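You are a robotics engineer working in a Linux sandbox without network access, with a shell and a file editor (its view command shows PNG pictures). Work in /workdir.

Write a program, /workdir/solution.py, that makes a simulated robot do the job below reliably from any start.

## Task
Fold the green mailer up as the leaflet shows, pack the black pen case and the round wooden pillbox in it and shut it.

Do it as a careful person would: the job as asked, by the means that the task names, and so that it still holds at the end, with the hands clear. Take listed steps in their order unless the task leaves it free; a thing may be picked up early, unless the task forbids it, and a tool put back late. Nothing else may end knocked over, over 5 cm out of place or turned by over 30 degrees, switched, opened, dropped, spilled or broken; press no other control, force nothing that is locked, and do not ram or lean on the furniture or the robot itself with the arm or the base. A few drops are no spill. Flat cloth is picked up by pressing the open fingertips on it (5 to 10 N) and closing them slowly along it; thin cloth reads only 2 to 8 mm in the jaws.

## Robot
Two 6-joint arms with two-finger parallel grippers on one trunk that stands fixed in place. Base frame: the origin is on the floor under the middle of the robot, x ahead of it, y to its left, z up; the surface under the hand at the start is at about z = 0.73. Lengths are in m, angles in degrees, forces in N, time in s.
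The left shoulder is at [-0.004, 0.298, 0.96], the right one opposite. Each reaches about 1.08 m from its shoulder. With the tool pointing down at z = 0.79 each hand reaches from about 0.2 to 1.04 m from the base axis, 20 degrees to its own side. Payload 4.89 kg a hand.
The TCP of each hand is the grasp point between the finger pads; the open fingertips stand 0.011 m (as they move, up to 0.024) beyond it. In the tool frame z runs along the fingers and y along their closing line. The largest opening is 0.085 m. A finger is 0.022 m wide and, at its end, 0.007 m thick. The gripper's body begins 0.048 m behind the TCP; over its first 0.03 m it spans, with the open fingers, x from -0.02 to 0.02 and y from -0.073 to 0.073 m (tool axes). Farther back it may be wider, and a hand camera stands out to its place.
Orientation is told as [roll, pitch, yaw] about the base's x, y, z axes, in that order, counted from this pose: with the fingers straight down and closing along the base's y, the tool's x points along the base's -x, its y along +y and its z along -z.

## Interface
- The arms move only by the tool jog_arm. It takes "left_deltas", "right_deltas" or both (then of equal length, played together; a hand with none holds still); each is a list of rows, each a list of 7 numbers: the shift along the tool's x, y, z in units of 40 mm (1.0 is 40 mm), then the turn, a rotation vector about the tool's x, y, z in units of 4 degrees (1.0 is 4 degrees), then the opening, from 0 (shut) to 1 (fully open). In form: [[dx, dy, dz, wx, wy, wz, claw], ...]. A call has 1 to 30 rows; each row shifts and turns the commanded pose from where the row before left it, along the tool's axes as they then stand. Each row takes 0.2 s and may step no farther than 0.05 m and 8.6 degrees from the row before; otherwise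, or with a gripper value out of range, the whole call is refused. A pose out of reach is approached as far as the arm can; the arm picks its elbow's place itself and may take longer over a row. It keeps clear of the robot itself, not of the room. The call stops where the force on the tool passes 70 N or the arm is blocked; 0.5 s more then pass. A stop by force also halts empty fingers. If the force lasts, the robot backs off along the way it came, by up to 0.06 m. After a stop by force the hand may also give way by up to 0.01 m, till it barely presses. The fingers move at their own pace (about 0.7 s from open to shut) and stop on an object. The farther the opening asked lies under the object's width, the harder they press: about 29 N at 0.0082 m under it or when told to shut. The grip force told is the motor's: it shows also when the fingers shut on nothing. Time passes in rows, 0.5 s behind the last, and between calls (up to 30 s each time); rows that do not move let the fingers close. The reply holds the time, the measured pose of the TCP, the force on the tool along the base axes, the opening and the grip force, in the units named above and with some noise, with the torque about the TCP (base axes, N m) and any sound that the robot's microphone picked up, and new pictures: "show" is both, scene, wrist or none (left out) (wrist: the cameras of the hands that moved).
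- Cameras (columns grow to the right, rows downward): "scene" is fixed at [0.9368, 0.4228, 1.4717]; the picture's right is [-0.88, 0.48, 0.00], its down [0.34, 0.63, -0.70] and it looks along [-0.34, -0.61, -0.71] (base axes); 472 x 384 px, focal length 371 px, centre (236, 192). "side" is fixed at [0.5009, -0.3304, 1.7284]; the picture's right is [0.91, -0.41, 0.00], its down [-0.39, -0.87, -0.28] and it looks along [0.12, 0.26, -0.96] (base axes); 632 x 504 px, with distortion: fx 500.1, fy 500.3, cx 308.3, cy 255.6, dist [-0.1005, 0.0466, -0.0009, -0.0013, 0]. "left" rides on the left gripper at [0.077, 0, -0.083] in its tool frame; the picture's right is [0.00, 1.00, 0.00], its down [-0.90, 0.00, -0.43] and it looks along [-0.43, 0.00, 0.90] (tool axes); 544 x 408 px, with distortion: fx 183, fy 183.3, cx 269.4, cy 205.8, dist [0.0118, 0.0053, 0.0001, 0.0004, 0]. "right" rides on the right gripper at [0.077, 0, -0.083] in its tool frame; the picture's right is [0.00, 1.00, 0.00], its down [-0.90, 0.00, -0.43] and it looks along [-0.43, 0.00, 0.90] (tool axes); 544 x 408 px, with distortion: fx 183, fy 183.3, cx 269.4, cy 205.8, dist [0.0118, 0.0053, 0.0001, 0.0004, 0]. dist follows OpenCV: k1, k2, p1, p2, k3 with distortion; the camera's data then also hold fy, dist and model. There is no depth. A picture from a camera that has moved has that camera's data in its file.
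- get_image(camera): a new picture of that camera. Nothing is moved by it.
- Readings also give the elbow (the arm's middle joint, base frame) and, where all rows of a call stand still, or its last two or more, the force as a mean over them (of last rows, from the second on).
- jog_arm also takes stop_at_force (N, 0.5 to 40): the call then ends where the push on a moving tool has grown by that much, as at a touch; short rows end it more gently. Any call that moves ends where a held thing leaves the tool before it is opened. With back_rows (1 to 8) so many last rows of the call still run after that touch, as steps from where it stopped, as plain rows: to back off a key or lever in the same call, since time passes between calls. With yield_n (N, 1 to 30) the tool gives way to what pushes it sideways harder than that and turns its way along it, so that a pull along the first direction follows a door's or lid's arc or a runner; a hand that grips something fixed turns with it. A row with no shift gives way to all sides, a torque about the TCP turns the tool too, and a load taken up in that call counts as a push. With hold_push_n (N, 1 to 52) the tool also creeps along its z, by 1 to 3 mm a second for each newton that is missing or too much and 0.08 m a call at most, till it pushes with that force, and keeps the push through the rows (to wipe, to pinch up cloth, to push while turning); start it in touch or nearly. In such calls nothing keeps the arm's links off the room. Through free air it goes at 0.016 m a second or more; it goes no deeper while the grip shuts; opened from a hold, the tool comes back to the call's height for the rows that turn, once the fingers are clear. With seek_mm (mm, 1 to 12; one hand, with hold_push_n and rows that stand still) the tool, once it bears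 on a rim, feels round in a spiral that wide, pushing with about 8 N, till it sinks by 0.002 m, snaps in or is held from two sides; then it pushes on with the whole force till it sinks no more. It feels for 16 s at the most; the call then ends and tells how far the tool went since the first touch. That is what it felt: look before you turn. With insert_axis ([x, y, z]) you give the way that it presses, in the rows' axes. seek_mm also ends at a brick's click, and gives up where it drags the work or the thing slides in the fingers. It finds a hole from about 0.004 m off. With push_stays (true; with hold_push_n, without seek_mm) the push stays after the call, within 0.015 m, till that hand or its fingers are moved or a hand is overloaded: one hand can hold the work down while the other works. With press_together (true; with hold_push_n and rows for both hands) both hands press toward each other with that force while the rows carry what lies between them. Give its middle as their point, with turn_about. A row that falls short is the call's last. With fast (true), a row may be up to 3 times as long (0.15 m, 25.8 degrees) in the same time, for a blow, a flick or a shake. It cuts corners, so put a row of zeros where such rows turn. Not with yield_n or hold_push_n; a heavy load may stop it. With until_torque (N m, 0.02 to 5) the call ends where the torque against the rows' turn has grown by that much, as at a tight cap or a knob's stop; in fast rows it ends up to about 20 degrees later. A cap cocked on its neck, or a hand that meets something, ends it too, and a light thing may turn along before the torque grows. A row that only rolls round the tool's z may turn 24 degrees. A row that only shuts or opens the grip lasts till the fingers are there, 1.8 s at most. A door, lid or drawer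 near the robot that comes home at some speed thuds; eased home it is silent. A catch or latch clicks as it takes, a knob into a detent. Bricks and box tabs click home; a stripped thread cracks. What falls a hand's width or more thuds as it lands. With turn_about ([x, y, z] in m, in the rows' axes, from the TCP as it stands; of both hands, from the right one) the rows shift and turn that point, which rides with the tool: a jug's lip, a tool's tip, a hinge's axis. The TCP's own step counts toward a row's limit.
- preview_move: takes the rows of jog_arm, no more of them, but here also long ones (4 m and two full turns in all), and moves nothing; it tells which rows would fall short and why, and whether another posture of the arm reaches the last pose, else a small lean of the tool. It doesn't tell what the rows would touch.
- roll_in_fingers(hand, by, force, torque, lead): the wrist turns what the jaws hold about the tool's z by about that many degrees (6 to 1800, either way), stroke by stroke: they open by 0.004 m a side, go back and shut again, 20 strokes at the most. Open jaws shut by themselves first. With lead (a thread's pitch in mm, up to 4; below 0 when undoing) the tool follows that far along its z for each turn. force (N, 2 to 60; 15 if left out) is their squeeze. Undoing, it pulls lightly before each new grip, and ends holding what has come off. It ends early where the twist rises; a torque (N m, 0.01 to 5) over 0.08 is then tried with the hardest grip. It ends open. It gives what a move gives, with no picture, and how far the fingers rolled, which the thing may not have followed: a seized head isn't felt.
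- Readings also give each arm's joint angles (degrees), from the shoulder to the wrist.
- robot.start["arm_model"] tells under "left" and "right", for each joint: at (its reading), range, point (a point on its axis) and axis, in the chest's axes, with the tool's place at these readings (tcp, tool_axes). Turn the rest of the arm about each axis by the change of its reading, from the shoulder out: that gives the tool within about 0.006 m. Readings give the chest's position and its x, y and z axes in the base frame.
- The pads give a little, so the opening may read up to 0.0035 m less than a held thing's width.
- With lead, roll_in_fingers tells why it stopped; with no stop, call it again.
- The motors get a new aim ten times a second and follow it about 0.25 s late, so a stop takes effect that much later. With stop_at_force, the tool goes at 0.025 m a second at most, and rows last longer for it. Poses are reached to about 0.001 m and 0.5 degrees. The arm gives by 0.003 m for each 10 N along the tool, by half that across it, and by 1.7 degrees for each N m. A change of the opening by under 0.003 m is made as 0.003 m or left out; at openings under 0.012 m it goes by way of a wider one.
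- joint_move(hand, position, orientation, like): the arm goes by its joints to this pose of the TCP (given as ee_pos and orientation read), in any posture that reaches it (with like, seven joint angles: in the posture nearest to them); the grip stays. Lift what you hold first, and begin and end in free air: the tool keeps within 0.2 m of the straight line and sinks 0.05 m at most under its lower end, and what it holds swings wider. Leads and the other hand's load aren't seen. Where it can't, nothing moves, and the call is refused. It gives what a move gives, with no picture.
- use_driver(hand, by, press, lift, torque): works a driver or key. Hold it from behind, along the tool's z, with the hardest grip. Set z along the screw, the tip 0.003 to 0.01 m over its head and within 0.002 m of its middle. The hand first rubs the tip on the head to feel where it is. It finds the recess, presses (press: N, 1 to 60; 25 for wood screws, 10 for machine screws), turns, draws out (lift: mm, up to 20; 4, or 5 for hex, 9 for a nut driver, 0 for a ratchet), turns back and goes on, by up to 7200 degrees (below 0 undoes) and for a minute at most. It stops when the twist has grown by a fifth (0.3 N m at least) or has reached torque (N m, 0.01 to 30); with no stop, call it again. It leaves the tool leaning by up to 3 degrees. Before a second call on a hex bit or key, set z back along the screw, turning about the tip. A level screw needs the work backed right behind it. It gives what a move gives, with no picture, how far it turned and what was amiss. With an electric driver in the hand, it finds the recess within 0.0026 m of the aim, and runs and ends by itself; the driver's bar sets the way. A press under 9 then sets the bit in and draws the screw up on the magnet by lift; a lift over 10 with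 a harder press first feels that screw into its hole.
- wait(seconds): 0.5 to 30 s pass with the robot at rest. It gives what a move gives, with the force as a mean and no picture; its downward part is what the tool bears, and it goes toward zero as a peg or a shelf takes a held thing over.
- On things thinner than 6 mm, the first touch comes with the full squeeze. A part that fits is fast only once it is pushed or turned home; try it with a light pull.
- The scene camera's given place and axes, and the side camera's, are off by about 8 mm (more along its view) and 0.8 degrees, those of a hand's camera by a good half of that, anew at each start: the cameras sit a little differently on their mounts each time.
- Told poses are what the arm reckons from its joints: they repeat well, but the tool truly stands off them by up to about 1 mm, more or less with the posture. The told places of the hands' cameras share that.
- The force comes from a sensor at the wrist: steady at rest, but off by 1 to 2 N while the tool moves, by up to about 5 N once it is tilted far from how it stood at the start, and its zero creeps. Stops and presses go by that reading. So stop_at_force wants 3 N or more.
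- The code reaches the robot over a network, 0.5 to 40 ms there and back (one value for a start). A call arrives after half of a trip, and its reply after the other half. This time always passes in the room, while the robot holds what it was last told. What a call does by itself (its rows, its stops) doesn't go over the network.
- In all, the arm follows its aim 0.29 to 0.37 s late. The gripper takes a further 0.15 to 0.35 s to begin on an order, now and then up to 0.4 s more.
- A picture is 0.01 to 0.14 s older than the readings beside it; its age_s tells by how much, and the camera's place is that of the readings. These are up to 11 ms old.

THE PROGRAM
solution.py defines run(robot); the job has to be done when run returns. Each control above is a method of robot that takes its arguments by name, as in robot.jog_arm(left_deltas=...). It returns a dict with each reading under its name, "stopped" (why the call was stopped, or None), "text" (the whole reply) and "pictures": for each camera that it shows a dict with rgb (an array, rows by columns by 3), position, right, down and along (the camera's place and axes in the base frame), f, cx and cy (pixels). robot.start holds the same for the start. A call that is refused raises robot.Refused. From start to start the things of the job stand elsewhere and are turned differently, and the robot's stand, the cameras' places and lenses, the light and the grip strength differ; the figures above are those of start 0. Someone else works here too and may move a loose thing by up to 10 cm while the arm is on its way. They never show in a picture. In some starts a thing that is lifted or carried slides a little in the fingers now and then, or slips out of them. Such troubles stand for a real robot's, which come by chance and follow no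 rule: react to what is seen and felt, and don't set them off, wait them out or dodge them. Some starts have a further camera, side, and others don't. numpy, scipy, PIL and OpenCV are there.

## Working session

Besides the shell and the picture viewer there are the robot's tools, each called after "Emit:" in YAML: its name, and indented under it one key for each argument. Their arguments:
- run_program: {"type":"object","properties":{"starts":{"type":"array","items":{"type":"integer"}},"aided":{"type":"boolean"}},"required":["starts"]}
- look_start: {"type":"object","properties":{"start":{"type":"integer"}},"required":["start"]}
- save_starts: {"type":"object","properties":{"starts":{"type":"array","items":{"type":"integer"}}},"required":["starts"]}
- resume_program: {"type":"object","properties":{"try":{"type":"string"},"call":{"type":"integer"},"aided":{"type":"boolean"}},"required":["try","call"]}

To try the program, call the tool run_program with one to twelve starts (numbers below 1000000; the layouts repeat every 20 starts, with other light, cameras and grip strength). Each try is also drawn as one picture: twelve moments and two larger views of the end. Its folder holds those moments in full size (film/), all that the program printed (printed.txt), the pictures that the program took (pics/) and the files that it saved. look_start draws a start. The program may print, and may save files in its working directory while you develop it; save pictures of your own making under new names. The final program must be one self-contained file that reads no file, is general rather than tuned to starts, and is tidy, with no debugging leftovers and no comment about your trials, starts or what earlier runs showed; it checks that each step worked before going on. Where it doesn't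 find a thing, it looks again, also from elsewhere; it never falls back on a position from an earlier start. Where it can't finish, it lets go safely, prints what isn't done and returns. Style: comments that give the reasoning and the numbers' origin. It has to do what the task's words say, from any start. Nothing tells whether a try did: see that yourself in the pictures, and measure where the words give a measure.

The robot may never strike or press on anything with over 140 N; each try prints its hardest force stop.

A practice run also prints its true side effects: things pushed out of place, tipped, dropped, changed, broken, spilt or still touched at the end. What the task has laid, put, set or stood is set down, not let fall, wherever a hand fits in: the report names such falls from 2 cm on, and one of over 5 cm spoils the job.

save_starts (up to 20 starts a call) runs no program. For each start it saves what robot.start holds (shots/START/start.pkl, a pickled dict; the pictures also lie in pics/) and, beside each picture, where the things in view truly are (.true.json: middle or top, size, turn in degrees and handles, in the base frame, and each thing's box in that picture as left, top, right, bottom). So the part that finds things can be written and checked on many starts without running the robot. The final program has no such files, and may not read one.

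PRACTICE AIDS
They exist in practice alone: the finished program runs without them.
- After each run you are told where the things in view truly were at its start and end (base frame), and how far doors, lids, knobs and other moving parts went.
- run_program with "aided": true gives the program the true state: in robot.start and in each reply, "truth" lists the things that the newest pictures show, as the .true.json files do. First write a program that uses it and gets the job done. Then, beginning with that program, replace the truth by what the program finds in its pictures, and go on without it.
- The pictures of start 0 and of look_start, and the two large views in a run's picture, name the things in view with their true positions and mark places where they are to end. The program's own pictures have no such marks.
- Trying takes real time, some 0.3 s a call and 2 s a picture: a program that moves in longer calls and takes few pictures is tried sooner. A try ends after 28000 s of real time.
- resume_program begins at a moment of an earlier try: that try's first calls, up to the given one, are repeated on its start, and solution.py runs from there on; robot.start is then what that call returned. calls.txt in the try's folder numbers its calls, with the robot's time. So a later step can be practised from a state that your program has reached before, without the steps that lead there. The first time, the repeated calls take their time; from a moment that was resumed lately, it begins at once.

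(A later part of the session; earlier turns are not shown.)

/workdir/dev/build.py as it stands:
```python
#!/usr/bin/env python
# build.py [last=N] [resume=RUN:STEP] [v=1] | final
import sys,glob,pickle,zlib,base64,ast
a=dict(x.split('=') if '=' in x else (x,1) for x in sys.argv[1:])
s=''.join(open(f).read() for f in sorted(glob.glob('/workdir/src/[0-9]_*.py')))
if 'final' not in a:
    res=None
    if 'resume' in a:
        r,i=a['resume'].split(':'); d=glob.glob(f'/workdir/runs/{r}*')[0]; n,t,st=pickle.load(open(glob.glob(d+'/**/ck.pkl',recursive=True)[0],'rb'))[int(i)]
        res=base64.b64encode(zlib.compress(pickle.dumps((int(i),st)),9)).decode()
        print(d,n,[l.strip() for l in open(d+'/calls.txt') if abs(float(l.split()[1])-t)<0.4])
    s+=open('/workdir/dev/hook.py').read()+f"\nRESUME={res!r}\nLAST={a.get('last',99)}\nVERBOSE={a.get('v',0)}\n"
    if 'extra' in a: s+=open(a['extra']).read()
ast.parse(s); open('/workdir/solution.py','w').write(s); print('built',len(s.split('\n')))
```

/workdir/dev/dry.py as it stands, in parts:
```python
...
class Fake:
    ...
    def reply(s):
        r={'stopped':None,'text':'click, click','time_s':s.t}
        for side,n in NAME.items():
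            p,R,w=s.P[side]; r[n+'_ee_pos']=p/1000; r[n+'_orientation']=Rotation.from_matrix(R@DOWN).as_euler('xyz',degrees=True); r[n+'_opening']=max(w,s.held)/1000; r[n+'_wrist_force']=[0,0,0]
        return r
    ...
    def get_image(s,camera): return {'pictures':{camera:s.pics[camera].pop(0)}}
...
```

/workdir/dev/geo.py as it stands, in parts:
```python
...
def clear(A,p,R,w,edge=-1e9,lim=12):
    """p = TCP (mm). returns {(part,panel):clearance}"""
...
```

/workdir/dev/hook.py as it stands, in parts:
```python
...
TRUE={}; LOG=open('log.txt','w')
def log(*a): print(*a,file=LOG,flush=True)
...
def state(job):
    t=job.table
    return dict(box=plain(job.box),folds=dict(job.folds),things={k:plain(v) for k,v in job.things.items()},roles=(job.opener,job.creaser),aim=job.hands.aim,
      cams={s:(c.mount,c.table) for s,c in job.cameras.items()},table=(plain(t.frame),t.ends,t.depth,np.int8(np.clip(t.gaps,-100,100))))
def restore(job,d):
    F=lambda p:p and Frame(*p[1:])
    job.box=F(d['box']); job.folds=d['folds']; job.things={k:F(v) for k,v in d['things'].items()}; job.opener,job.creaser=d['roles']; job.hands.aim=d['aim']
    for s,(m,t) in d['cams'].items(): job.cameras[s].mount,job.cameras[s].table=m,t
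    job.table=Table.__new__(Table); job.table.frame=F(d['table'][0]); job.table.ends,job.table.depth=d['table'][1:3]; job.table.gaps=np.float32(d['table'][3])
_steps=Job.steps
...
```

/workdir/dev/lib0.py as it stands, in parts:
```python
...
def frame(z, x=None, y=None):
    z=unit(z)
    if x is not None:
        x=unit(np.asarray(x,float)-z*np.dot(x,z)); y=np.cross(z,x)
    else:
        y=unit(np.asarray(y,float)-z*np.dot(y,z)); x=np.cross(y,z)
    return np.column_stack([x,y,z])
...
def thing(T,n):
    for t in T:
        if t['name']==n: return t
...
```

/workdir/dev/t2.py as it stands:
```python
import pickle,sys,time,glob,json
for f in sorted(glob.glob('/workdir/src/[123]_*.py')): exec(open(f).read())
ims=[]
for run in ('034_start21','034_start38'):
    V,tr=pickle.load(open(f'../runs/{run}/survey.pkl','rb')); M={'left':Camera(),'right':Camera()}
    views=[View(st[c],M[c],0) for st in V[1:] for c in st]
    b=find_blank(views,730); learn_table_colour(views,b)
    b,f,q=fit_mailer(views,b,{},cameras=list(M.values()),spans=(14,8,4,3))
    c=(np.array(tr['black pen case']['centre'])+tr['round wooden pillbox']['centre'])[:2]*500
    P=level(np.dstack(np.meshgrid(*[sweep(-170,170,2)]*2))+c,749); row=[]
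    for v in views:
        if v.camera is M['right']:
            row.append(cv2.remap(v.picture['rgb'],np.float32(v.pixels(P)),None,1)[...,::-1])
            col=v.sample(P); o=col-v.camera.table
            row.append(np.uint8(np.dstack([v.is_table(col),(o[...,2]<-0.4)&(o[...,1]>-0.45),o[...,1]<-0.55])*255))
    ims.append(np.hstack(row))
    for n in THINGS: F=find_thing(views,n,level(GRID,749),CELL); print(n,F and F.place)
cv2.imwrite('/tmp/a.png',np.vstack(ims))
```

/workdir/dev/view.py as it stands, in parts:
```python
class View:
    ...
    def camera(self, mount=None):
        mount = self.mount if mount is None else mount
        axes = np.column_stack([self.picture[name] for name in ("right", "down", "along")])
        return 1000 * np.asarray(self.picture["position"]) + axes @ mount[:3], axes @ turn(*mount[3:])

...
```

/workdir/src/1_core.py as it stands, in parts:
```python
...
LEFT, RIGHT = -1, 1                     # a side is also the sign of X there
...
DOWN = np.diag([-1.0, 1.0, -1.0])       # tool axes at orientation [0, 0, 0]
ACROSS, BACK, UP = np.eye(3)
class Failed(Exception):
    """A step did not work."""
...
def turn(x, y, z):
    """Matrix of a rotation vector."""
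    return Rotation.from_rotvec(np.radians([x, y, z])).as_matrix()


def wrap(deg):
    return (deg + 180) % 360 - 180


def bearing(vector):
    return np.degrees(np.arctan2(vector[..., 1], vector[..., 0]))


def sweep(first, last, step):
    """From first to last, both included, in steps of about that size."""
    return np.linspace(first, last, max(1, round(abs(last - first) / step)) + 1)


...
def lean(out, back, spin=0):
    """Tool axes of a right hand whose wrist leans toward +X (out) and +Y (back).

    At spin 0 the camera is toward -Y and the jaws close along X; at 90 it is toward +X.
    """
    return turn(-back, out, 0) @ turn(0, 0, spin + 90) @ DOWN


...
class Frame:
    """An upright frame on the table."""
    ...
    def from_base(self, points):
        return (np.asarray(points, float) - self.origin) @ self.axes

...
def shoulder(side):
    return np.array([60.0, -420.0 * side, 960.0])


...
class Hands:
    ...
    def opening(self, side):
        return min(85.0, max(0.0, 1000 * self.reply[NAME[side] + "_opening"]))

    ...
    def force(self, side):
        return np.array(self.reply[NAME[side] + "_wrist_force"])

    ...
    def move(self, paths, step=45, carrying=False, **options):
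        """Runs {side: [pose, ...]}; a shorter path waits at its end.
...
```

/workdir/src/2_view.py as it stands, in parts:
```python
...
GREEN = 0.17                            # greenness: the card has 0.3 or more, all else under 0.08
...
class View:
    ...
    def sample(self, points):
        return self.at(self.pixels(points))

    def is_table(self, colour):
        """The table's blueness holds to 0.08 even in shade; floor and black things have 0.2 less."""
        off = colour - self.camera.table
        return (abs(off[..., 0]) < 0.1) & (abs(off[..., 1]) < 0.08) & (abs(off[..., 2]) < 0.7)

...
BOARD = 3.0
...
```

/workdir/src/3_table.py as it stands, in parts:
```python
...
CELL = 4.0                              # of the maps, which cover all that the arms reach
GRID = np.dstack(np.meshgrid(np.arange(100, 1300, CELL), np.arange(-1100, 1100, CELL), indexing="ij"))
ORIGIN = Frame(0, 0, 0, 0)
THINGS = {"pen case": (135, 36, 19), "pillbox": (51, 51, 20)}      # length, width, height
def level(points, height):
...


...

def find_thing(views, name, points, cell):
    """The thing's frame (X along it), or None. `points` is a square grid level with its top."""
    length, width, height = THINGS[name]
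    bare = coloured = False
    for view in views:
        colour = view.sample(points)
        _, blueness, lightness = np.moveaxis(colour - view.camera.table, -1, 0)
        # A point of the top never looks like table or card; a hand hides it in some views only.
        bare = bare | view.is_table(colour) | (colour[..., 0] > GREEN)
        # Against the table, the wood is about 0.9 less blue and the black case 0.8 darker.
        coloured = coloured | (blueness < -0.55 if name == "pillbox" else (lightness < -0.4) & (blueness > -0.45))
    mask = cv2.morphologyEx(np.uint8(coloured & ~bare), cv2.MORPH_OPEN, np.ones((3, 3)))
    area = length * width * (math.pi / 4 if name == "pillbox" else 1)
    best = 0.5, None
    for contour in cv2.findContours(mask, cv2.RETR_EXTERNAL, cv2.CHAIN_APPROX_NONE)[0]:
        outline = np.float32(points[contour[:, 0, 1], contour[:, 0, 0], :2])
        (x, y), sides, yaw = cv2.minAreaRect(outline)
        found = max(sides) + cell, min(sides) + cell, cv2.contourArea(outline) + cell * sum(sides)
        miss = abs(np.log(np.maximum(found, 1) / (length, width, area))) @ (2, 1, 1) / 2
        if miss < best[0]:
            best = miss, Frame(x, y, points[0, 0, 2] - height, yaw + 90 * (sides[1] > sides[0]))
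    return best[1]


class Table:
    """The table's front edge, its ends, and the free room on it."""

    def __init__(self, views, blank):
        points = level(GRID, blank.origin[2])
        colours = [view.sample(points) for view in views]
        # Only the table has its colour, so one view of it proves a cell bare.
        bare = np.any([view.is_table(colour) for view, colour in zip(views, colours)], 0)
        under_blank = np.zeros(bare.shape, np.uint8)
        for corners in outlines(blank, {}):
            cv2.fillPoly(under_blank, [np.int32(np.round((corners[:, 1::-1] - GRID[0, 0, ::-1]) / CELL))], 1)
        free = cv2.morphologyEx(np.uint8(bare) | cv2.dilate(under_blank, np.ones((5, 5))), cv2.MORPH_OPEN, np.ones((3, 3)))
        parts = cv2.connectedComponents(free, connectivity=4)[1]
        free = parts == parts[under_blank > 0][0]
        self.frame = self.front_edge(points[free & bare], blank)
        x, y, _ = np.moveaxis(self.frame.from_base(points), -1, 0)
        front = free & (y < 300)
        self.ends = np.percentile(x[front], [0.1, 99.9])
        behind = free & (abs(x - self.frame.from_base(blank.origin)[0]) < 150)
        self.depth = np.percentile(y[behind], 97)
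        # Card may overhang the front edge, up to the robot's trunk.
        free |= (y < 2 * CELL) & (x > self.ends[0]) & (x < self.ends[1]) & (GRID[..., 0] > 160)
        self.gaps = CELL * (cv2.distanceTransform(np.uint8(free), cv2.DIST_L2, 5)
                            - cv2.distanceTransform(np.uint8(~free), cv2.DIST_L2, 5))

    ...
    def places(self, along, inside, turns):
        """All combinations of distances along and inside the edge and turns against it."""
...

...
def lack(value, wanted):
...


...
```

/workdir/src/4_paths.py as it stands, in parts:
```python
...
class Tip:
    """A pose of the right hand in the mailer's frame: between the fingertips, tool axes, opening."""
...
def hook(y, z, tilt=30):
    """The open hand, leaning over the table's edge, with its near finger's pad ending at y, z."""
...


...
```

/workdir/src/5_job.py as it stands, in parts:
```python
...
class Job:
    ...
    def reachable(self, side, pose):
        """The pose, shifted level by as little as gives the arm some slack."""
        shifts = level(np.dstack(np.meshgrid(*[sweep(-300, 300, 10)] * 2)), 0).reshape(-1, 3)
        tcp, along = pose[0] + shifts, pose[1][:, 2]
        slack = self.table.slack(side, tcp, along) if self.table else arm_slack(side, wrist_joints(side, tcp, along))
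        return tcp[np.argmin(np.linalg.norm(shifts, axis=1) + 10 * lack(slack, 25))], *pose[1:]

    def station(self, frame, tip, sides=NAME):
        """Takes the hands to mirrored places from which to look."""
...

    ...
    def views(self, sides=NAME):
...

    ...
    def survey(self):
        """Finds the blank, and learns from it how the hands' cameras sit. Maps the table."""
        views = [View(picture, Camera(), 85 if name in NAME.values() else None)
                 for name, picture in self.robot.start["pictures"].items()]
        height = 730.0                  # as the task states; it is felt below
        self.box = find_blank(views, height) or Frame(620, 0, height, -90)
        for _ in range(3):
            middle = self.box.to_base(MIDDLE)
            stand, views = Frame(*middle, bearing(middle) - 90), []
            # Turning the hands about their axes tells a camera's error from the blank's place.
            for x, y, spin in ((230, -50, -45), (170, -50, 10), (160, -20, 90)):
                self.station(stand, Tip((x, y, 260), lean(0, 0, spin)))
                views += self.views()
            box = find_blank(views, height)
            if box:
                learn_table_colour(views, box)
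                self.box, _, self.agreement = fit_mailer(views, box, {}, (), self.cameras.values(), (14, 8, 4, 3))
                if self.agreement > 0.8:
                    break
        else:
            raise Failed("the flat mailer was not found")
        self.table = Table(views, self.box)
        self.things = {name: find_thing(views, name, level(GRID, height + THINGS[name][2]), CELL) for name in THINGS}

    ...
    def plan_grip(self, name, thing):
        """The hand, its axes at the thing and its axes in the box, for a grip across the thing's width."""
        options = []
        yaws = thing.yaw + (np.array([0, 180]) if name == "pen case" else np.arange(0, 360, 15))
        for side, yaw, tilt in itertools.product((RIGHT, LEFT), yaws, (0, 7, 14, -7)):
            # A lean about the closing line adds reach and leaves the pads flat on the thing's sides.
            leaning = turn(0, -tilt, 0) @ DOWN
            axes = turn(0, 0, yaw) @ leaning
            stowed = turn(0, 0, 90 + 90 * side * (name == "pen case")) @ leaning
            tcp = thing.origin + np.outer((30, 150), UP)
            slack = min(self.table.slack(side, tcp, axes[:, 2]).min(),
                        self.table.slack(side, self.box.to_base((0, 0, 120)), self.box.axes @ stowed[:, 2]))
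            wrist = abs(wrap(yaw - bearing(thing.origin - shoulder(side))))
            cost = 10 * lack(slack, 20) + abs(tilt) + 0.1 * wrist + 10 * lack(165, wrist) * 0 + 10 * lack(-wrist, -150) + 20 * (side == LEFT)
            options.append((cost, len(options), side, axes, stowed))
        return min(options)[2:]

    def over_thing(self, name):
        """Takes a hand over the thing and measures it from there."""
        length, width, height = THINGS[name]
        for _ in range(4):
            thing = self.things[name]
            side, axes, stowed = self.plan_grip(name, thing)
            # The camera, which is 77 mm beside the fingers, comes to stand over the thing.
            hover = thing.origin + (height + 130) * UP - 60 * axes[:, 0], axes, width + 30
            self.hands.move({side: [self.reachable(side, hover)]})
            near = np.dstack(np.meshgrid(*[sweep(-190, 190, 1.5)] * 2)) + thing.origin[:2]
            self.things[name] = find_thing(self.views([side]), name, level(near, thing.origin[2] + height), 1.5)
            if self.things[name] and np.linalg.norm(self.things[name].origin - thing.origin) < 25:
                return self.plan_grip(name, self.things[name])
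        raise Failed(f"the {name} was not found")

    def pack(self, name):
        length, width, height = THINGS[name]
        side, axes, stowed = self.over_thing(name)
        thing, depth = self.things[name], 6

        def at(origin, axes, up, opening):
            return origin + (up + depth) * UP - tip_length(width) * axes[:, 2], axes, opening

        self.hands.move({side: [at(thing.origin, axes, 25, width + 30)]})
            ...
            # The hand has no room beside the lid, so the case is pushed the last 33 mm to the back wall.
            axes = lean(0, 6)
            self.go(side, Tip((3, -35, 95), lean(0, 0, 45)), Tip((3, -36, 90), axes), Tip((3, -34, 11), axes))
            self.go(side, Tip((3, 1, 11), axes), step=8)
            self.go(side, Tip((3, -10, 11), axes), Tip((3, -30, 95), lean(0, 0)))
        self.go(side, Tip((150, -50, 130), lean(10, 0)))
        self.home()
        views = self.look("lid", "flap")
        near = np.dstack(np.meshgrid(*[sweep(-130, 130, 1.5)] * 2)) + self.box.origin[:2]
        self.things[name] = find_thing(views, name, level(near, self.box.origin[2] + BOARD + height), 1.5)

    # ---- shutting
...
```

View /tmp/a.png

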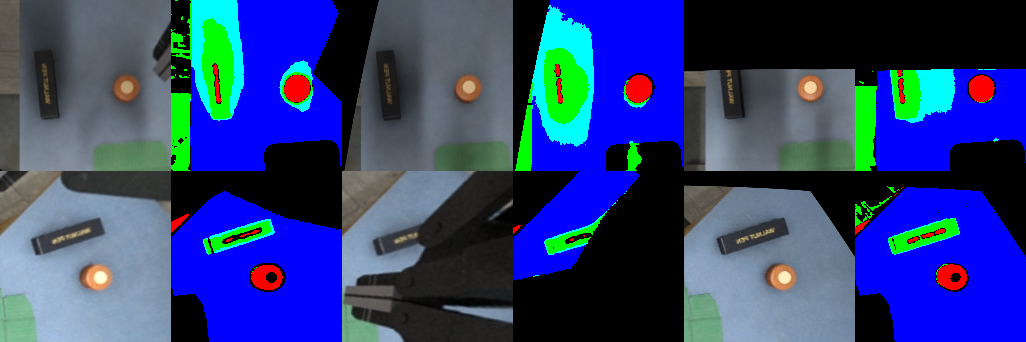

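```bash
cd /workdir; python - <<'E'
s=open('src/3_table.py').read()
a=s.index('def find_thing'); b=s.index('class Table')
s=s[:a]+'''def square(middle, half, cell):
    """A grid like GRID round a point."""
    return np.dstack(np.meshgrid(*[sweep(-half, half, cell)] * 2, indexing="ij")) + middle[:2]


def find_thing(views, name, grid, floor, allowed=True):
    """The frame (X along it) of a thing that lies at height `floor` within the grid, or None.

    Against table and card alike the case is darker, and the wood less blue, on all four sides.
    """
    length, width, height = THINGS[name]
    colours = np.array([view.sample(level(grid, floor + height)) - view.camera.table for view in views])
    # Hands and their shadows are dark and differ from view to view, so the lightest view counts.
    lightest = np.nan_to_num(colours[..., 2], nan=-9).argmax(0)
    colour = np.nan_to_num(np.take_along_axis(colours, lightest[None, ..., None], 0)[0])
    feature = np.float32(colour[..., 1 if name == "pillbox" else 2])
    cell = grid[1, 0, 0] - grid[0, 0, 0]
    offsets = square(ORIGIN.origin, cell * round((length / 2 + 15) / cell), cell)
    best = 0.3, None                    # the true contrasts are about 0.8
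    for yaw in [0] if name == "pillbox" else np.arange(0, 180, 1.5 * cell):
        u, v = np.moveaxis(offsets @ turn(0, 0, yaw)[:2, :2], -1, 0)
        ends, flanks = abs(u) - length / 2, abs(v) - width / 2
        outside = np.hypot(u, v) - width / 2 if name == "pillbox" else np.maximum(ends, flanks)
        contrasts = []
        for part in ((ends > flanks) & (u > 0), (ends > flanks) & (u < 0), (ends <= flanks) & (v > 0), (ends <= flanks) & (v < 0)):
            outer, inner = (part & (abs(outside - band) < 5) for band in (5, -5))
            contrasts.append(cv2.filter2D(feature, -1, np.float32(outer / outer.sum() - inner / inner.sum())))
        score = (np.min(contrasts, 0) + np.mean(contrasts, 0)) / 2 * allowed * (colour[..., 0] < GREEN)
        if score.max() > best[0]:
            best = score.max(), Frame(*grid.reshape(-1, 2)[score.argmax()], floor, yaw)
    find_thing.score = best[0]
    return best[1]


'''+s[b:]
s=s.replace('''        self.depth = np.percentile(y[behind], 97)
''','''        self.depth = np.percentile(y[behind], 97)
        self.top = (y > 0) & (y < self.depth + 100) & (x > self.ends[0]) & (x < self.ends[1])
''')
open('src/3_table.py','w').write(s)
s=open('src/2_view.py').read()
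s=s.replace("(abs(off[..., 2]) < 0.7)","(abs(off[..., 2]) < 1.2)")
open('src/2_view.py','w').write(s)
s=open('src/5_job.py').read()
s=s.replace("find_thing(views, name, level(GRID, height + THINGS[name][2]), CELL)","find_thing(views, name, GRID, height, self.table.top)")
s=s.replace('''            near = np.dstack(np.meshgrid(*[sweep(-190, 190, 1.5)] * 2)) + thing.origin[:2]
            self.things[name] = find_thing(self.views([side]), name, level(near, thing.origin[2] + height), 1.5)
''','''            self.things[name] = find_thing(self.views([side]), name, square(thing.origin, 190, 1.5), thing.origin[2])
''')
s=s.replace('''        near = np.dstack(np.meshgrid(*[sweep(-130, 130, 1.5)] * 2)) + self.box.origin[:2]
        self.things[name] = find_thing(views, name, level(near, self.box.origin[2] + BOARD + height), 1.5)
''','''        self.things[name] = find_thing(views, name, square(self.box.origin, 130, 1.5), self.box.origin[2] + BOARD)
''')
s=s.replace("level(np.dstack(np.meshgrid(*[sweep(-300, 300, 10)] * 2)), 0)","level(square(ORIGIN.origin, 300, 10), 0)")
a=s.index('            wrist = abs(wrap(yaw - bearing'); b=s.index('            options.append((cost, len(options)')
s=s[:a]+'''            # The last joint turns by 175 degrees at most from the arm's own direction.
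            first, last = (wrap(bearing(-hand[:, 0]) - bearing(place - shoulder(side)))
                           for hand, place in ((axes, thing.origin), (self.box.axes @ stowed, self.box.origin)))
            cost = 10 * lack(slack, 20) + 10 * lack(150, abs(first)) * 0 + 10 * lack(150 - abs(first), 0) + abs(tilt) + 0.1 * abs(first - last) + 20 * (side == LEFT)
'''.replace(" + 10 * lack(150, abs(first)) * 0","")+s[b:]
open('src/5_job.py','w').write(s)
s=open('dev/hook.py').read()
s=s.replace("np.int8(np.clip(t.gaps,-100,100))))","np.int8(np.clip(t.gaps,-100,100)),t.top))").replace("job.table.gaps=np.float32(d['table'][3])","job.table.gaps=np.float32(d['table'][3]); job.table.top=d['table'][4]")
open('dev/hook.py','w').write(s)
s=open('dev/t2.py').read()
s=s.replace("F=find_thing(views,n,level(GRID,749),CELL); print(n,F and F.place)","t=time.time(); F=find_thing(views,n,GRID,730,Table(views,b).top); print(n,F and F.place,find_thing.score,time.time()-t); G=find_thing(views[1:2],n,square(F.origin,190,1.5),730); print('  ',G.place,find_thing.score,time.time()-t); T=Table(views,b); find_thing(views,n,GRID,730,T.top&(np.linalg.norm(GRID-F.origin[:2],axis=2)>70)); print('  second',find_thing.score)")
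open('dev/t2.py','w').write(s)
E
cd dev; python t2.py; cd ..; python dev/dry.py | grep -E "^1[0-3]|^[01] "
```

```text
pen case [ 508. -468.   84.] 0.45874596 0.9831125736236572
0 find the mailer t=8 cpu=4 [ 64. 253.] -94  
1 slide it to the table' t=24 cpu=3 [60. 88.] 0 (1, 1, np.float32(16.0)) 
10 fold the flap t=325 cpu=0 [60. 88.] 0 (array([198., 198.]), array([240., 240.], dtype=float32), array([32., 32.])) 
11 pack the pen case t=346 cpu=0 [60. 88.] 0  
12 pack the pillbox t=361 cpu=0 [60. 88.] 0  
13 shut the lid t=387 cpu=0 [60. 88.] 0 (array([169., 169.]), array([240., 240.], dtype=float32), array([32., 32.])) 
0 find the mailer t=8 cpu=4 [338. 161.] 129  
1 slide it to the table' t=33 cpu=3 [318.  88.] 0 (1, -1, np.float32(47.987595)) 
10 fold the flap t=399 cpu=0 [318. 130.] -30 (array([132., 132.]), array([179., 179.], dtype=float32), array([34., 34.])) 
11 pack the pen case t=423 cpu=0 [318. 130.] -30  hh:1@[390, 382] arms:-81@[390, 382]
12 pack the pillbox t=439 cpu=0 [318. 130.] -30  hh:21@[390, 382] arms:-14@[390, 382]
13 shut the lid t=466 cpu=0 [318. 130.] -30 (array([78., 78.]), array([173., 173.], dtype=float32), array([34., 34.])) Traceback (most recent call last):
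  File "/workdir/dev/t2.py", line 17, in <module>
    for n in THINGS: t=time.time(); F=find_thing(views,n,GRID,730,Table(views,b).top); print(n,F and F.place,find_thing.score,time.time()-t); G=find_thing(views[1:2],n,square(F.origin,190,1.5),730); print('  ',G.place,find_thing.score,time.time()-t); T=Table(views,b); find_thing(views,n,GRID,730,T.top&(np.linalg.norm(GRID-F.origin[:2],axis=2)>70)); print('  second',find_thing.score)
                                                                                                                                                                                                                  ^^^^^^^
AttributeError: 'NoneType' object has no attribute 'place'
```

```bash
cd /workdir; sed -i 's/best = 0.3, None  /best = 0.05, None  /' src/3_table.py; cd dev; python t2.py
```

```text
pen case [ 508. -468.   84.] 0.45874596 0.9963932037353516Traceback (most recent call last):
  File "/workdir/dev/t2.py", line 17, in <module>
    for n in THINGS: t=time.time(); F=find_thing(views,n,GRID,730,Table(views,b).top); print(n,F and F.place,find_thing.score,time.time()-t); G=find_thing(views[1:2],n,square(F.origin,190,1.5),730); print('  ',G.place,find_thing.score,time.time()-t); T=Table(views,b); find_thing(views,n,GRID,730,T.top&(np.linalg.norm(GRID-F.origin[:2],axis=2)>70)); print('  second',find_thing.score)
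                                                                                                                                                                                                                  ^^^^^^^
AttributeError: 'NoneType' object has no attribute 'place'
```

```bash
cd /workdir/dev; sed -i "s/views\[1:2\]/[v for v in views if v.camera is M['right']][:1]/" t2.py; python t2.py
```

```text
pen case [ 508. -468.   84.] 0.45874596 0.9896388053894043
   [ 508.75098814 -465.74703557   83.35968379] 0.40280724 1.9153671264648438
  second 0.19685626
pillbox [ 668. -456.    0.] 0.81674445 0.24912428855895996
   [ 667.24901186 -456.75098814    0.        ] 0.74068475 0.26580166816711426
  second 0.2878986
pen case [904.  -4. 162.] 0.50594854 0.9724087715148926
   [904.75098814  -3.24901186 162.21343874] 0.49610013 1.90501070022583
  second 0.21049276
pillbox [964.  80.   0.] 0.4906084 0.23531556129455566
   [963.24901186  77.74703557   0.        ] 0.46527177 0.2505044937133789
  second 0.26672834
```

```bash
cd /workdir; python - <<'E'
s=open('src/3_table.py').read()
s=s.replace("best = 0.05, None                    # the true contrasts are about 0.8","best = 0.3, None                    # the things themselves reach 0.45 to 0.9")
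open('src/3_table.py','w').write(s)
s=open('src/5_job.py').read()
a=s.index('    def over_thing'); b=s.index('    def pack')
s=s[:a]+'''    def seek_thing(self, name):
        """Looks over the table from several places."""
        for x, y in ((190, 60), (350, 150), (350, -50), (500, 100)):
            self.station(Frame(*self.box.origin, self.table.frame.yaw), Tip((x, y, 280), lean(0, 0)))
            thing = find_thing(self.views(), name, GRID, self.box.origin[2], self.table.top)
            if thing:
                return thing
        raise Failed(f"the {name} was not found")

    def over_thing(self, name):
        """Takes a hand over the thing and measures it from there."""
        _, width, height = THINGS[name]
        for _ in range(5):
            thing = self.things[name] or self.seek_thing(name)
            side, axes, _ = self.plan_grip(name, thing)
            # The other hand withdraws to its own side. The camera, which is 77 mm beside the fingers,
            # comes to stand over the thing.
            self.hands.move({-side: [self.reachable(-side, (shoulder(-side) + (380, 120 * -side, 60), DOWN, 0))]})
            hover = thing.origin + (height + 130) * UP - 60 * axes[:, 0], axes, width + 30
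            self.hands.move({side: [self.reachable(side, hover)]})
            self.things[name] = find_thing(self.views([side]), name, square(thing.origin, 180, 1.5), thing.origin[2])
            if self.things[name] and np.linalg.norm(self.things[name].origin - thing.origin) < 25:
                plan = self.plan_grip(name, self.things[name])
                if plan[0] == side:
                    return plan
        raise Failed(f"the {name} was not found")

'''+s[b:]
open('src/5_job.py','w').write(s)
E
python dev/dry.py | grep -E "^1[1-3]"; dev/build.py v=1
```

```text
11 pack the pen case t=348 cpu=0 [60. 88.] 0  
12 pack the pillbox t=365 cpu=0 [60. 88.] 0  
13 shut the lid t=391 cpu=0 [60. 88.] 0 (array([169., 169.]), array([240., 240.], dtype=float32), array([32., 32.])) 
11 pack the pen case t=427 cpu=0 [318. 130.] -30  
12 pack the pillbox t=448 cpu=0 [318. 130.] -30  
13 shut the lid t=475 cpu=0 [318. 130.] -30 (array([78., 78.]), array([173., 173.], dtype=float32), array([34., 34.])) 
built 1368
```

Emit:
run_program:
  starts: [21]
  aided: true

```text
start 21: the program ran to its end; ended at 378 s after 179 calls; force stops 0; side effects: order box right inner is still touched; picture: runs/035_start21/film.png
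truly, at the start (base frame, m): green mailer middle [0.697, -0.062, 0.731], turned 176.0 degrees; black pen case middle [0.505, -0.467, 0.739], turned -96.0 degrees; green mailer inside top [0.697, -0.066, 0.733], turned 176.0 degrees; round wooden pillbox middle [0.667, -0.46, 0.74], turned -74.0 degrees; green mailer right outer wall middle [0.572, -0.053, 0.731], turned to -0.0 degrees (shut 90.0, open 0.0); green mailer right wall top middle [0.536, -0.051, 0.731], turned to 0.0 degrees (shut 90.0, open 0.0); green mailer right front ear middle [0.589, 0.033, 0.731], turned to -0.0 degrees (shut 90.0, open 0.0); green mailer right inner wall middle [0.501, -0.048, 0.731], turned to 0.0 degrees (shut 90.0, open 0.0); green mailer right back ear middle [0.576, -0.141, 0.731], turned to 0.0 degrees (shut 90.0, open 0.0); green mailer front wall middle [0.704, 0.026, 0.731], turned to 0.0 degrees (shut 90.0, open 0.0); green mailer back wall middle [0.691, -0.151, 0.731], turned to -0.0 degrees (shut 90.0, open 0.0); green mailer right lid wing middle [0.579, -0.231, 0.731], turned to 0.0 degrees (shut 90.0, open 0.0); green mailer lid middle [0.685, -0.238, 0.731], turned to -0.0 degrees (shut 90.0, open 0.0); green mailer left front ear middle [0.819, 0.017, 0.731], turned to -0.0 degrees (shut 90.0, open 0.0); green mailer left outer wall middle [0.823, -0.071, 0.731], turned to -0.0 degrees (shut 90.0, open 0.0); green mailer left back ear middle [0.806, -0.158, 0.731], turned to 0.0 degrees (shut 90.0, open 0.0)
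truly, at the end (base frame, m): green mailer middle [0.55, -0.065, 0.731], turned -88.0 degrees; black pen case middle [0.505, -0.467, 0.739], turned -96.0 degrees; green mailer inside top [0.554, -0.065, 0.733], turned -88.0 degrees; round wooden pillbox middle [0.667, -0.46, 0.74], turned -74.0 degrees; green mailer right front ear middle [0.519, -0.156, 0.765], turned to 89.8 degrees (shut 90.0, open 0.0); green mailer right inner wall middle [0.553, -0.164, 0.797], turned to 79.3 degrees (shut 90.0, open 0.0); green mailer right wall top middle [0.554, -0.196, 0.788], turned to 35.0 degrees (shut 90.0, open 0.0); green mailer right outer wall middle [0.554, -0.177, 0.758], turned to 54.8 degrees (shut 90.0, open 0.0); green mailer front wall middle [0.491, -0.067, 0.764], turned to 84.7 degrees (shut 90.0, open 0.0); green mailer right back ear middle [0.594, -0.152, 0.768], turned to 93.3 degrees (shut 90.0, open 0.0); green mailer right lid wing middle [0.623, -0.157, 0.853], turned to 61.7 degrees (shut 90.0, open 0.0); green mailer back wall middle [0.616, -0.063, 0.763], turned to 73.7 degrees (shut 90.0, open 0.0); green mailer lid middle [0.64, -0.063, 0.847], turned to 0.3 degrees (shut 90.0, open 0.0); green mailer left lid wing middle [0.638, 0.043, 0.847], turned to -1.3 degrees (shut 90.0, open 0.0); green mailer left front ear middle [0.514, 0.024, 0.765], turned to 90.0 degrees (shut 90.0, open 0.0); green mailer left back ear middle [0.589, 0.026, 0.768], turned to 89.5 degrees (shut 90.0, open 0.0)
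truly, parts that move: green mailer right outer wall turns from 90 (shut) to 0 (open) degrees: -0 at the start, -0 to 90.5 on the way, 54.8 at the end; green mailer right wall top turns from 90 (shut) to 0 (open) degrees: 0 at the start, 0 to 57.5 on the way, 35 at the end; green mailer right front ear turns from 90 (shut) to 0 (open) degrees: -0 at the start, -22.2 to 165.7 on the way, 89.8 at the end; green mailer right inner wall turns from 90 (shut) to 0 (open) degrees: 0 at the start, 0 to 123 on the way, 79.3 at the end; green mailer right back ear turns from 90 (shut) to 0 (open) degrees: 0 at the start, -19.3 to 154.5 on the way, 93.3 at the end; green mailer front wall turns from 90 (shut) to 0 (open) degrees: 0 at the start, 0 to 146 on the way, 84.7 at the end; green mailer back wall turns from 90 (shut) to 0 (open) degrees: -0 at the start, -0 to 144.7 on the way, 73.7 at the end; green mailer right lid wing turns from 90 (shut) to 0 (open) degrees: 0 at the start, 0 to 62.3 on the way, 61.7 at the end
EXC Failed('something is in the way of the fingers')
```

```bash
cd /workdir; ls runs/035_start21; L=$(find runs/035_start21 -name log.txt); grep -v '^      #' $L | cut -c1-260; sed -n '/^6 roll/,/^8 fold/p' $L | cut -c1-150
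```

```text
calls.txt
ck.pkl
film
film.png
log.txt
looks.pkl
pics
printed.txt
solution.py
0 find the mailer
  table [446.3   3.4 -89.6] [-860.2  692.4] 477 mounts [ 1.6  2.6  2.7  0.1  0.3 -0.5] [ 5.8  5.5 -8.5  0.3  0.2 -0. ]
  [survey] t=12 [698.6 -61.9 176. ] q=0.98 err=[1.6 0.2] 0.0 tilt=0  | 
   pen case [ 508. -464.   84.] ([0.505, -0.467, 0.739], -96.0, 0)
   pillbox [ 668. -456.    0.] ([0.667, -0.46, 0.74], -74.0, 0)
1 slide it to the table's edge
  [look] t=22 [697.8 -62.3 175.9] q=0.95 err=[ 0.8 -0.2] 0.1 tilt=0  | 
  [look] t=37 [539.8 -48.1 259. ] q=0.97 err=[ 0.1 -0.8] -0.0 tilt=0  | 
  [look] t=42 [539.9 -48.  259. ] q=0.98 err=[ 0.2 -0.8] 0.0 tilt=0  | 
  [look] t=50 [536.  -61.6 267.7] q=0.96 err=[-0.5 -1.1] -0.7 tilt=0  | 
  [look] t=56 [535.7 -61.6 267.6] q=0.97 err=[-0.5 -0.7] -0.6 tilt=0  | 
  [look] t=63 [535.  -65.7 269.8] q=0.97 err=[ 0.3 -1. ] 0.2 tilt=0  | 
  why None routegap 108.0 roles 1 1
2 start the back wall's crease
  [look] t=94 [540.4 -66.4 270.4] q=0.91 err=[ 0.6 -0.4] -0.4 tilt=0 B~37 | B=38
3 fold up the front and back walls
   >> 157.9 stopped in row 3 (left hand): the held thing left the tool; the commanded pose is now the measured one
  [look] t=164 [544.1 -66.6 271.2] q=0.80 err=[ 0.4 -1.1] -0.2 tilt=0 F~86 B~86 | beL=-8 beR=-8 feL=-9 feR=-9
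4 fold in the right ears
  [look] t=200 [544.2 -66.6 271.4] q=0.88 err=[-0.6 -1.2] -0.4 tilt=0 feR~110 beR~91 F~87 B~73 | beL=-8 beR=86 feL=-9 feR=93
  why (array([104.7, 104.7]), array([108., 108.], dtype=float32), array([39.5, 39.5])) routegap None roles 1 1
5 fold in the left ears
  [look] t=236 [544.3 -66.4 271.5] q=0.93 err=[-0.4 -0.3] -0.5 tilt=0 feL~93 beL~94 F~87 B~68 | beL=90 beR=86 feL=93 feR=93
  why (array([162.6, 162.6]), array([108., 108.], dtype=float32), array([39.4, 39.4])) routegap None roles 1 1
6 roll in the left wall
   >> 270.2 stopped in row 17 (left hand): the held thing left the tool; the commanded pose is now the measured one
  [look] t=291 [546.  -66.7 271.6] q=0.75 err=[-0.8 -1. ] -0.6 tilt=0 outL~36 F~87 B~80 | beL=90 beR=86 feL=90 feR=92 inL=70 outL=41 topL=33
  why (array([142.4, 142.4]), array([108., 108.], dtype=float32), array([39.3, 39.3])) routegap None roles 1 1
7 roll in the right wall
   >> 325.6 stopped in row 17 (right hand): the held thing left the tool; the commanded pose is now the measured one
  [look] t=346 [550.5 -67.9 271.7] q=0.55 err=[-3.  -3.4] 0.3 tilt=0 outR~49 F~85 B~82 | beL=90 beR=86 inL=70 inR=70 outL=41 outR=49 topL=32 topR=33
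  why (array([87.9, 87.9]), array([108.8, 108.8], dtype=float32), array([40.8, 40.8])) routegap None roles 1 1
8 fold the right wing
  [look] t=373 [551.8 -66.4 271.7] q=0.50 err=[-1.5 -1.7] 0.3 tilt=0 wingR~47 lid~-11 | beL=90 beR=86 inL=70 inR=70 outL=41 outR=51 topL=33 topR=33 wingR=62
  why (array([140.3, 140.3]), array([196., 196.], dtype=float32), array([45., 45.])) routegap None roles 1 1
9 fold the left wing
   >> 378.3 stopped in row 1 (right hand): the force on the tool changed by as much as was asked; the commanded pose now l
Traceback (most recent call last):
  File "solution.py", line 1361, in run
    try: _run(Spy(robot))
         ~~~~^^^^^^^^^^^^
  File "solution.py", line 1290, in run
    step()
    ~~~~^^
  File "solution.py", line 1350, in f
    log(i,what); job.why=job.gap=None; step()
                                       ~~~~^^
  File "solution.py", line 1280, in <lambda>
    ("fold the left wing", lambda: self.fold_wing(LEFT)),
                                   ~~~~~~~~~~~~~~^^^^^^
  File "solution.py", line 1143, in fold_wing
    grip = self.take_wall(-side)
  File "solution.py", line 1042, in take_wall
    raise Failed("something is in the way of the fingers")
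<run_path>.Failed: something is in the way of the fingers

6 roll in the left wall
      #113 t=239.8 FL [-0.6  0.1  0.4] FR [-1.   0.3  0.3] o=0.0,36.0 self.go(side, BESIDE, grip.opened(36).drawn_back(70), grip.o
      #114 t=241.8 FL [-0.  -0.1  0.6] FR [-1.  -0.4  0. ] o=0.0,36.0 if not self.go(side, grip.opened(36), stop_at_force=6):
      #115 t=243.0 FL [-0.1  0.   0.6] FR [-0.6  0.   0.1] o=0.0,2.8 self.go(side, grip, grip, grip)
      #116 t=247.2 FL [-0.4 -0.4  0.4] FR [-0.7 -0.4  0.9] o=0.0,2.8 self.go(side, Tip((190, y, 190), path[0].axes), Tip((110, y,
      #117 t=249.0 FL [-0.3 -0.2  0.4] FR [-1.  -0.2  0. ] o=0.0,2.8 self.go(side, path[-4].shifted(z=50), Tip((150, 100, 270), H
      #118 t=250.0 FL [-0.2  0.1  0.6] FR [-1.   0.   0.5] o=0.0,2.8 self.hands.move({side: [self.reachable(side, frame.pose(side
      #119 t=251.4 FL [-0.5  0.2  0.7] FR [-1.6 -0.8  0.4] o=0.0,2.8 self.go(-side, *(tipped(grip, angle) for angle in (8, 15, 22
      #120 t=254.2 FL [-3.1  0.4  0.9] FR [ 2.1 -0.9  0. ] o=0.0,2.8 self.go(side, Tip((200, -40, 130), under.axes), under.shifte
      #121 t=255.6 FL [-1.1 -0.5 -0.1] FR [1.5 1.1 7.2] o=0.0,2.8 self.go(-side, tipped(grip, 15), tipped(grip, 8), grip, grip
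      #122 t=258.0 FL [-1.6 -0.5 -0.3] FR [ 0.5 -0.8 10. ] o=0.0,2.8 self.go(side, *(side_lift(angle, np.interp(angle, [25, 70], 
      #124 t=263.6 FL [-0.  -0.5  0.1] FR [-1.6 -0.6  8.2] o=0.0,2.8 self.go(side, *map(side_lift, sweep(88, 40, 12)), side_lift(
      #125 t=265.8 FL [-0.7 -0.6  0.7] FR [-2.  -1.2  8.7] o=62.0,2.8 self.go(side, raising[0].shifted(15, 0, 80), raising[0].shif
   >> 270.2 stopped in row 17 (left hand): the held thing left the tool; the commanded pose is now the measured one
      #126 t=270.2 FL [-0.6 -0.6  2.2] FR [-1.  -0.9  1.4] o=32.0,2.8 self.go(side, *rolling, step=12)
      #127 t=271.0 FL [-0.  -1.4  3.8] FR [-1.  -4.3 12.6] o=32.0,3.2 self.go(side, *rolling, step=12)
      #128 t=274.0 FL [ 1.2  1.5 -1. ] FR [ 1.7 -3.2 11.1] o=9.2,2.8 self.go(side, astride(20, -4, 40, 84), astride(13, -10, 40, 
      #129 t=276.0 FL [ -9.4 -10.7  44.1] FR [ 0.7 -0.6 10.3] o=9.2,3.2 self.go(side, astride(-1), step=3)
      #130 t=279.8 FL [-0.  -0.2  0.7] FR [-0.2 -2.3 10.7] o=0.0,2.8 self.go(side, astride(9), *[astride(9, 0, 30)] * 3, astride(
      #131 t=281.8 FL [ 2.8 -5.7 40.3] FR [-0.9 -0.5  9.4] o=0.0,2.8 self.go(side, astride(52), step=3)
      #132 t=283.4 FL [-0.3  0.2  0.3] FR [-0.1 -0.5  7.7] o=0.0,2.8 self.go(side, astride(90), Tip((170, -8, 130), HOME.axes))
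      #133 t=284.8 FL [-0.1  0.3 -0.1] FR [-1.3 -2.7 11.2] o=0.0,2.8 self.hands.move({side: [self.reachable(side, frame.pose(side
      #134 t=288.4 FL [-0.5 -0.2  0.3] FR [-0.9 -0.2  0.1] o=0.0,0.0 self.go(side, grip, *[grip.opened(30)] * 3, grip.opened(30).
      #135 t=290.2 FL [-0.4 -0.3  0.4] FR [-0.9  0.   0.1] o=0.0,0.0 self.hands.move({side: [self.reachable(side, frame.pose(side
  [look] t=291 [546.  -66.7 271.6] q=0.75 err=[-0.8 -1. ] -0.6 tilt=0 outL~36 F~87 B~80 | beL=90 beR=86 feL=90 feR=92 inL=70 outL=41 topL=33
  why (array([142.4, 142.4]), array([108., 108.], dtype=float32), array([39.3, 39.3])) routegap None roles 1 1
7 roll in the right wall
      #139 t=295.0 FL [-0.2  0.   1.1] FR [-0.9 -0.1  0.1] o=36.0,0.0 self.go(side, BESIDE, grip.opened(36).drawn_back(70), grip.o
      #140 t=297.0 FL [-0.3 -0.6  1.2] FR [-1.4  0.2  0. ] o=36.0,0.0 if not self.go(side, grip.opened(36), stop_at_force=6):
      #141 t=298.2 FL [-0.5 -0.1  0.9] FR [-1.   0.2  0. ] o=2.8,0.0 self.go(side, grip, grip, grip)
      #142 t=302.4 FL [-0.9 -1.1  2.5] FR [-1.1 -0.6 -0.7] o=2.8,0.0 self.go(side, Tip((190, y, 190), path[0].axes), Tip((110, y,
      #143 t=304.2 FL [-0.4 -0.4  0.5] FR [-0.5  0.4  0.4] o=2.8,0.0 self.go(side, path[-4].shifted(z=50), Tip((150, 100, 270), H
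      #144 t=305.2 FL [-0.5 -0.2  0.9] FR [-0.5  0.3  0.1] o=2.8,0.0 self.hands.move({side: [self.reachable(side, frame.pose(side
      #145 t=306.6 FL [-1.2  0.5  1.7] FR [-0.7 -0.3  0.4] o=2.8,0.0 self.go(-side, *(tipped(grip, angle) for angle in (8, 15, 22
      #146 t=309.4 FL [-4.2  0.2  0.9] FR [ 2.6  0.7 -0.4] o=2.8,0.0 self.go(side, Tip((200, -40, 130), under.axes), under.shifte
      #147 t=310.8 FL [-3.   0.5  6.7] FR [ 1.2 -0.9 -0.3] o=3.2,0.0 self.go(-side, tipped(grip, 15), tipped(grip, 8), grip, grip
      #148 t=313.2 FL [-2.4 -0.   9.5] FR [0.4 0.6 0.8] o=2.8,0.0 self.go(side, *(side_lift(angle, np.interp(angle, [25, 70], 
      #150 t=318.7 FL [0.6 0.3 8.5] FR [-1.3 -0.2  0.6] o=2.8,0.0 self.go(side, *map(side_lift, sweep(88, 40, 12)), side_lift(
      #151 t=321.0 FL [-0.1 -0.2  9.6] FR [0.7 0.2 0.6] o=2.8,62.0 self.go(side, raising[0].shifted(15, 0, 80), raising[0].shif
   >> 325.6 stopped in row 17 (right hand): the held thing left the tool; the commanded pose is now the measured one
      #152 t=325.6 FL [0.1 0.7 1.3] FR [-2.  -0.7  2.7] o=2.8,32.8 self.go(side, *rolling, step=12)
      #153 t=326.4 FL [ 2.6 -1.7  8. ] FR [-1.7  0.   3.2] o=2.8,32.8 self.go(side, *rolling, step=12)
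      #154 t=329.4 FL [ 1.9 -1.1  7.9] FR [-1.3  1.6 -3.7] o=2.8,9.2 self.go(side, astride(20, -4, 40, 84), astride(13, -10, 40, 
      #155 t=331.4 FL [3.  1.4 6.2] FR [-0.5 -7.4 41.4] o=2.8,9.2 self.go(side, astride(-1), step=3)
      #156 t=335.0 FL [ 2.1 -0.7  8.1] FR [-0.5  0.1 -0.1] o=2.8,0.0 self.go(side, astride(9), *[astride(9, 0, 30)] * 3, astride(
      #157 t=337.0 FL [0.8 0.4 6.6] FR [-0.7 -8.5 42.5] o=2.8,0.0 self.go(side, astride(52), step=3)
      #158 t=338.4 FL [-1.4 -1.3  9.4] FR [-0.4  0.4  0.4] o=2.8,0.0 self.go(side, astride(90), Tip((170, -8, 130), HOME.axes))
      #159 t=339.8 FL [-2.5 -1.5  7.5] FR [-0.4 -0.2  0.3] o=2.8,0.0 self.hands.move({side: [self.reachable(side, frame.pose(side
      #160 t=343.2 FL [-0.4  0.   0.7] FR [-0.4 -0.2  0.5] o=0.0,0.0 self.go(side, grip, *[grip.opened(30)] * 3, grip.opened(30).
      #161 t=345.0 FL [-0.4  0.3  0.2] FR [-0.5 -0.6 -0.1] o=0.0,0.0 self.hands.move({side: [self.reachable(side, frame.pose(side
  [look] t=346 [550.5 -67.9 271.7] q=0.55 err=[-3.  -3.4] 0.3 tilt=0 outR~49 F~85 B~82 | beL=90 beR=86 inL=70 inR=70 outL=41 outR=49 topL=32 topR=33
  why (array([87.9, 87.9]), array([108.8, 108.8], dtype=float32), array([40.8, 40.8])) routegap None roles 1 1
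8 fold the right wing
```

```bash
cd /workdir; cat >> dev/hook.py <<'E'
def T(tag,cams=('side','scene','left','right')):
    TRUE.clear(); h=JOB.hands
    for c in cams: JOB.robot.get_image(camera=c)
    b=TRUE.get('base'); A=JOB.box.axes
    log(f"  <{tag}> t={h.reply['time_s']:.0f}",b and (JOB.box.from_base(1000*np.array(b['centre'])),b['tilt']),' '.join(f'{k}={v:.1f}' for k,v in sorted(TRUE.items()) if isinstance(v,float) and abs(v)>1.5),'FL',h.force(LEFT)@A,'FR',h.force(RIGHT)@A,f'o={h.opening(LEFT):.1f},{h.opening(RIGHT):.1f}')
E
cat > dev/xa.py <<'E'
_go=Job.go
def go2(self,side,*path,**k):
    r=_go(self,side,*path,**k)
    if self.hands.reply['time_s']>265: T(traceback.extract_stack()[-2].line[14:50])
    return r
Job.go=go2
E
dev/build.py resume=035:6 last=6 extra=dev/xa.py
```

```text
/workdir/runs/035_start21 112 ['110 235.9 s wait', '111 235.9 s get_image', '112 235.9 s get_image']
built 1379
```

Emit:
resume_program:
  try: "035_start21"
  call: 112
  aided: true

```text
start 21: the program ran to its end; ended at 243 s after 3 calls; force stops 0; side effects: none; picture: runs/036_start21/film.png
truly, at the start (base frame, m): green mailer middle [0.697, -0.062, 0.731], turned 176.0 degrees; black pen case middle [0.505, -0.467, 0.739], turned -96.0 degrees; green mailer inside top [0.697, -0.066, 0.733], turned 176.0 degrees; round wooden pillbox middle [0.667, -0.46, 0.74], turned -74.0 degrees; green mailer right outer wall middle [0.572, -0.053, 0.731], turned to -0.0 degrees (shut 90.0, open 0.0); green mailer right wall top middle [0.536, -0.051, 0.731], turned to 0.0 degrees (shut 90.0, open 0.0); green mailer right front ear middle [0.589, 0.033, 0.731], turned to -0.0 degrees (shut 90.0, open 0.0); green mailer right inner wall middle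 [0.501, -0.048, 0.731], turned to 0.0 degrees (shut 90.0, open 0.0); green mailer right back ear middle [0.576, -0.141, 0.731], turned to 0.0 degrees (shut 90.0, open 0.0); green mailer front wall middle [0.704, 0.026, 0.731], turned to 0.0 degrees (shut 90.0, open 0.0); green mailer back wall middle [0.691, -0.151, 0.731], turned to -0.0 degrees (shut 90.0, open 0.0); green mailer right lid wing middle [0.579, -0.231, 0.731], turned to 0.0 degrees (shut 90.0, open 0.0); green mailer lid middle [0.685, -0.238, 0.731], turned to -0.0 degrees (shut 90.0, open 0.0); green mailer left front ear middle [0.819, 0.017, 0.731], turned to -0.0 degrees (shut 90.0, open 0.0); green mailer left outer wall middle [0.823, -0.071, 0.731], turned to -0.0 degrees (shut 90.0, open 0.0); green mailer left back ear middle [0.806, -0.158, 0.731], turned to 0.0 degrees (shut 90.0, open 0.0)
truly, at the end (base frame, m): green mailer middle [0.544, -0.066, 0.731], turned -89.0 degrees; black pen case middle [0.505, -0.467, 0.739], turned -96.0 degrees; green mailer inside top [0.548, -0.066, 0.733], turned -89.0 degrees; round wooden pillbox middle [0.667, -0.46, 0.74], turned -74.0 degrees; green mailer left lid wing middle [0.642, 0.042, 0.843], turned to 0.2 degrees (shut 90.0, open 0.0); green mailer right lid wing middle [0.647, -0.17, 0.843], turned to 0.0 degrees (shut 90.0, open 0.0); green mailer tuck flap middle [0.674, -0.063, 0.921], turned to 1.0 degrees (shut 90.0, open 0.0); green mailer lid middle [0.645, -0.064, 0.843], turned to 0.6 degrees (shut 90.0, open 0.0); green mailer left back ear middle [0.587, 0.025, 0.77], turned to 89.6 degrees (shut 90.0, open 0.0); green mailer right back ear middle [0.591, -0.157, 0.77], turned to 85.8 degrees (shut 90.0, open 0.0); green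 mailer left inner wall middle [0.539, 0.131, 0.732], turned to 0.3 degrees (shut 90.0, open 0.0); green mailer left front ear middle [0.508, 0.022, 0.764], turned to 93.0 degrees (shut 90.0, open 0.0); green mailer left wall top middle [0.54, 0.096, 0.732], turned to -0.3 degrees (shut 90.0, open 0.0); green mailer right inner wall middle [0.548, -0.263, 0.733], turned to 0.2 degrees (shut 90.0, open 0.0); green mailer right front ear middle [0.512, -0.156, 0.764], turned to 92.6 degrees (shut 90.0, open 0.0); green mailer right wall top middle [0.547, -0.228, 0.732], turned to 1.1 degrees (shut 90.0, open 0.0)
truly, parts that move: green mailer right outer wall turns from 90 (shut) to 0 (open) degrees: -0 at the start, -0 to 0.6 on the way, 0.1 at the end; green mailer right wall top turns from 90 (shut) to 0 (open) degrees: 0 at the start, 0 to 1.2 on the way, 1.1 at the end; green mailer right front ear turns from 90 (shut) to 0 (open) degrees: -0 at the start, -22.2 to 165.7 on the way, 92.6 at the end; green mailer right inner wall turns from 90 (shut) to 0 (open) degrees: 0 at the start, 0 to 0.2 on the way, 0.2 at the end; green mailer right back ear turns from 90 (shut) to 0 (open) degrees: 0 at the start, -19.3 to 154.5 on the way, 85.8 at the end; green mailer front wall turns from 90 (shut) to 0 (open) degrees: 0 at the start, 0 to 146 on the way, 86.4 at the end; green mailer back wall turns from 90 (shut) to 0 (open) degrees: -0 at the start, -0 to 144.7 on the way, 68.1 at the end; green mailer right lid wing turns from 90 (shut) to 0 (open) degrees: 0 at the start, 0 to 0.1 on the way, 0 at the end
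EXC Failed('the front wall is not between the fingers')
```

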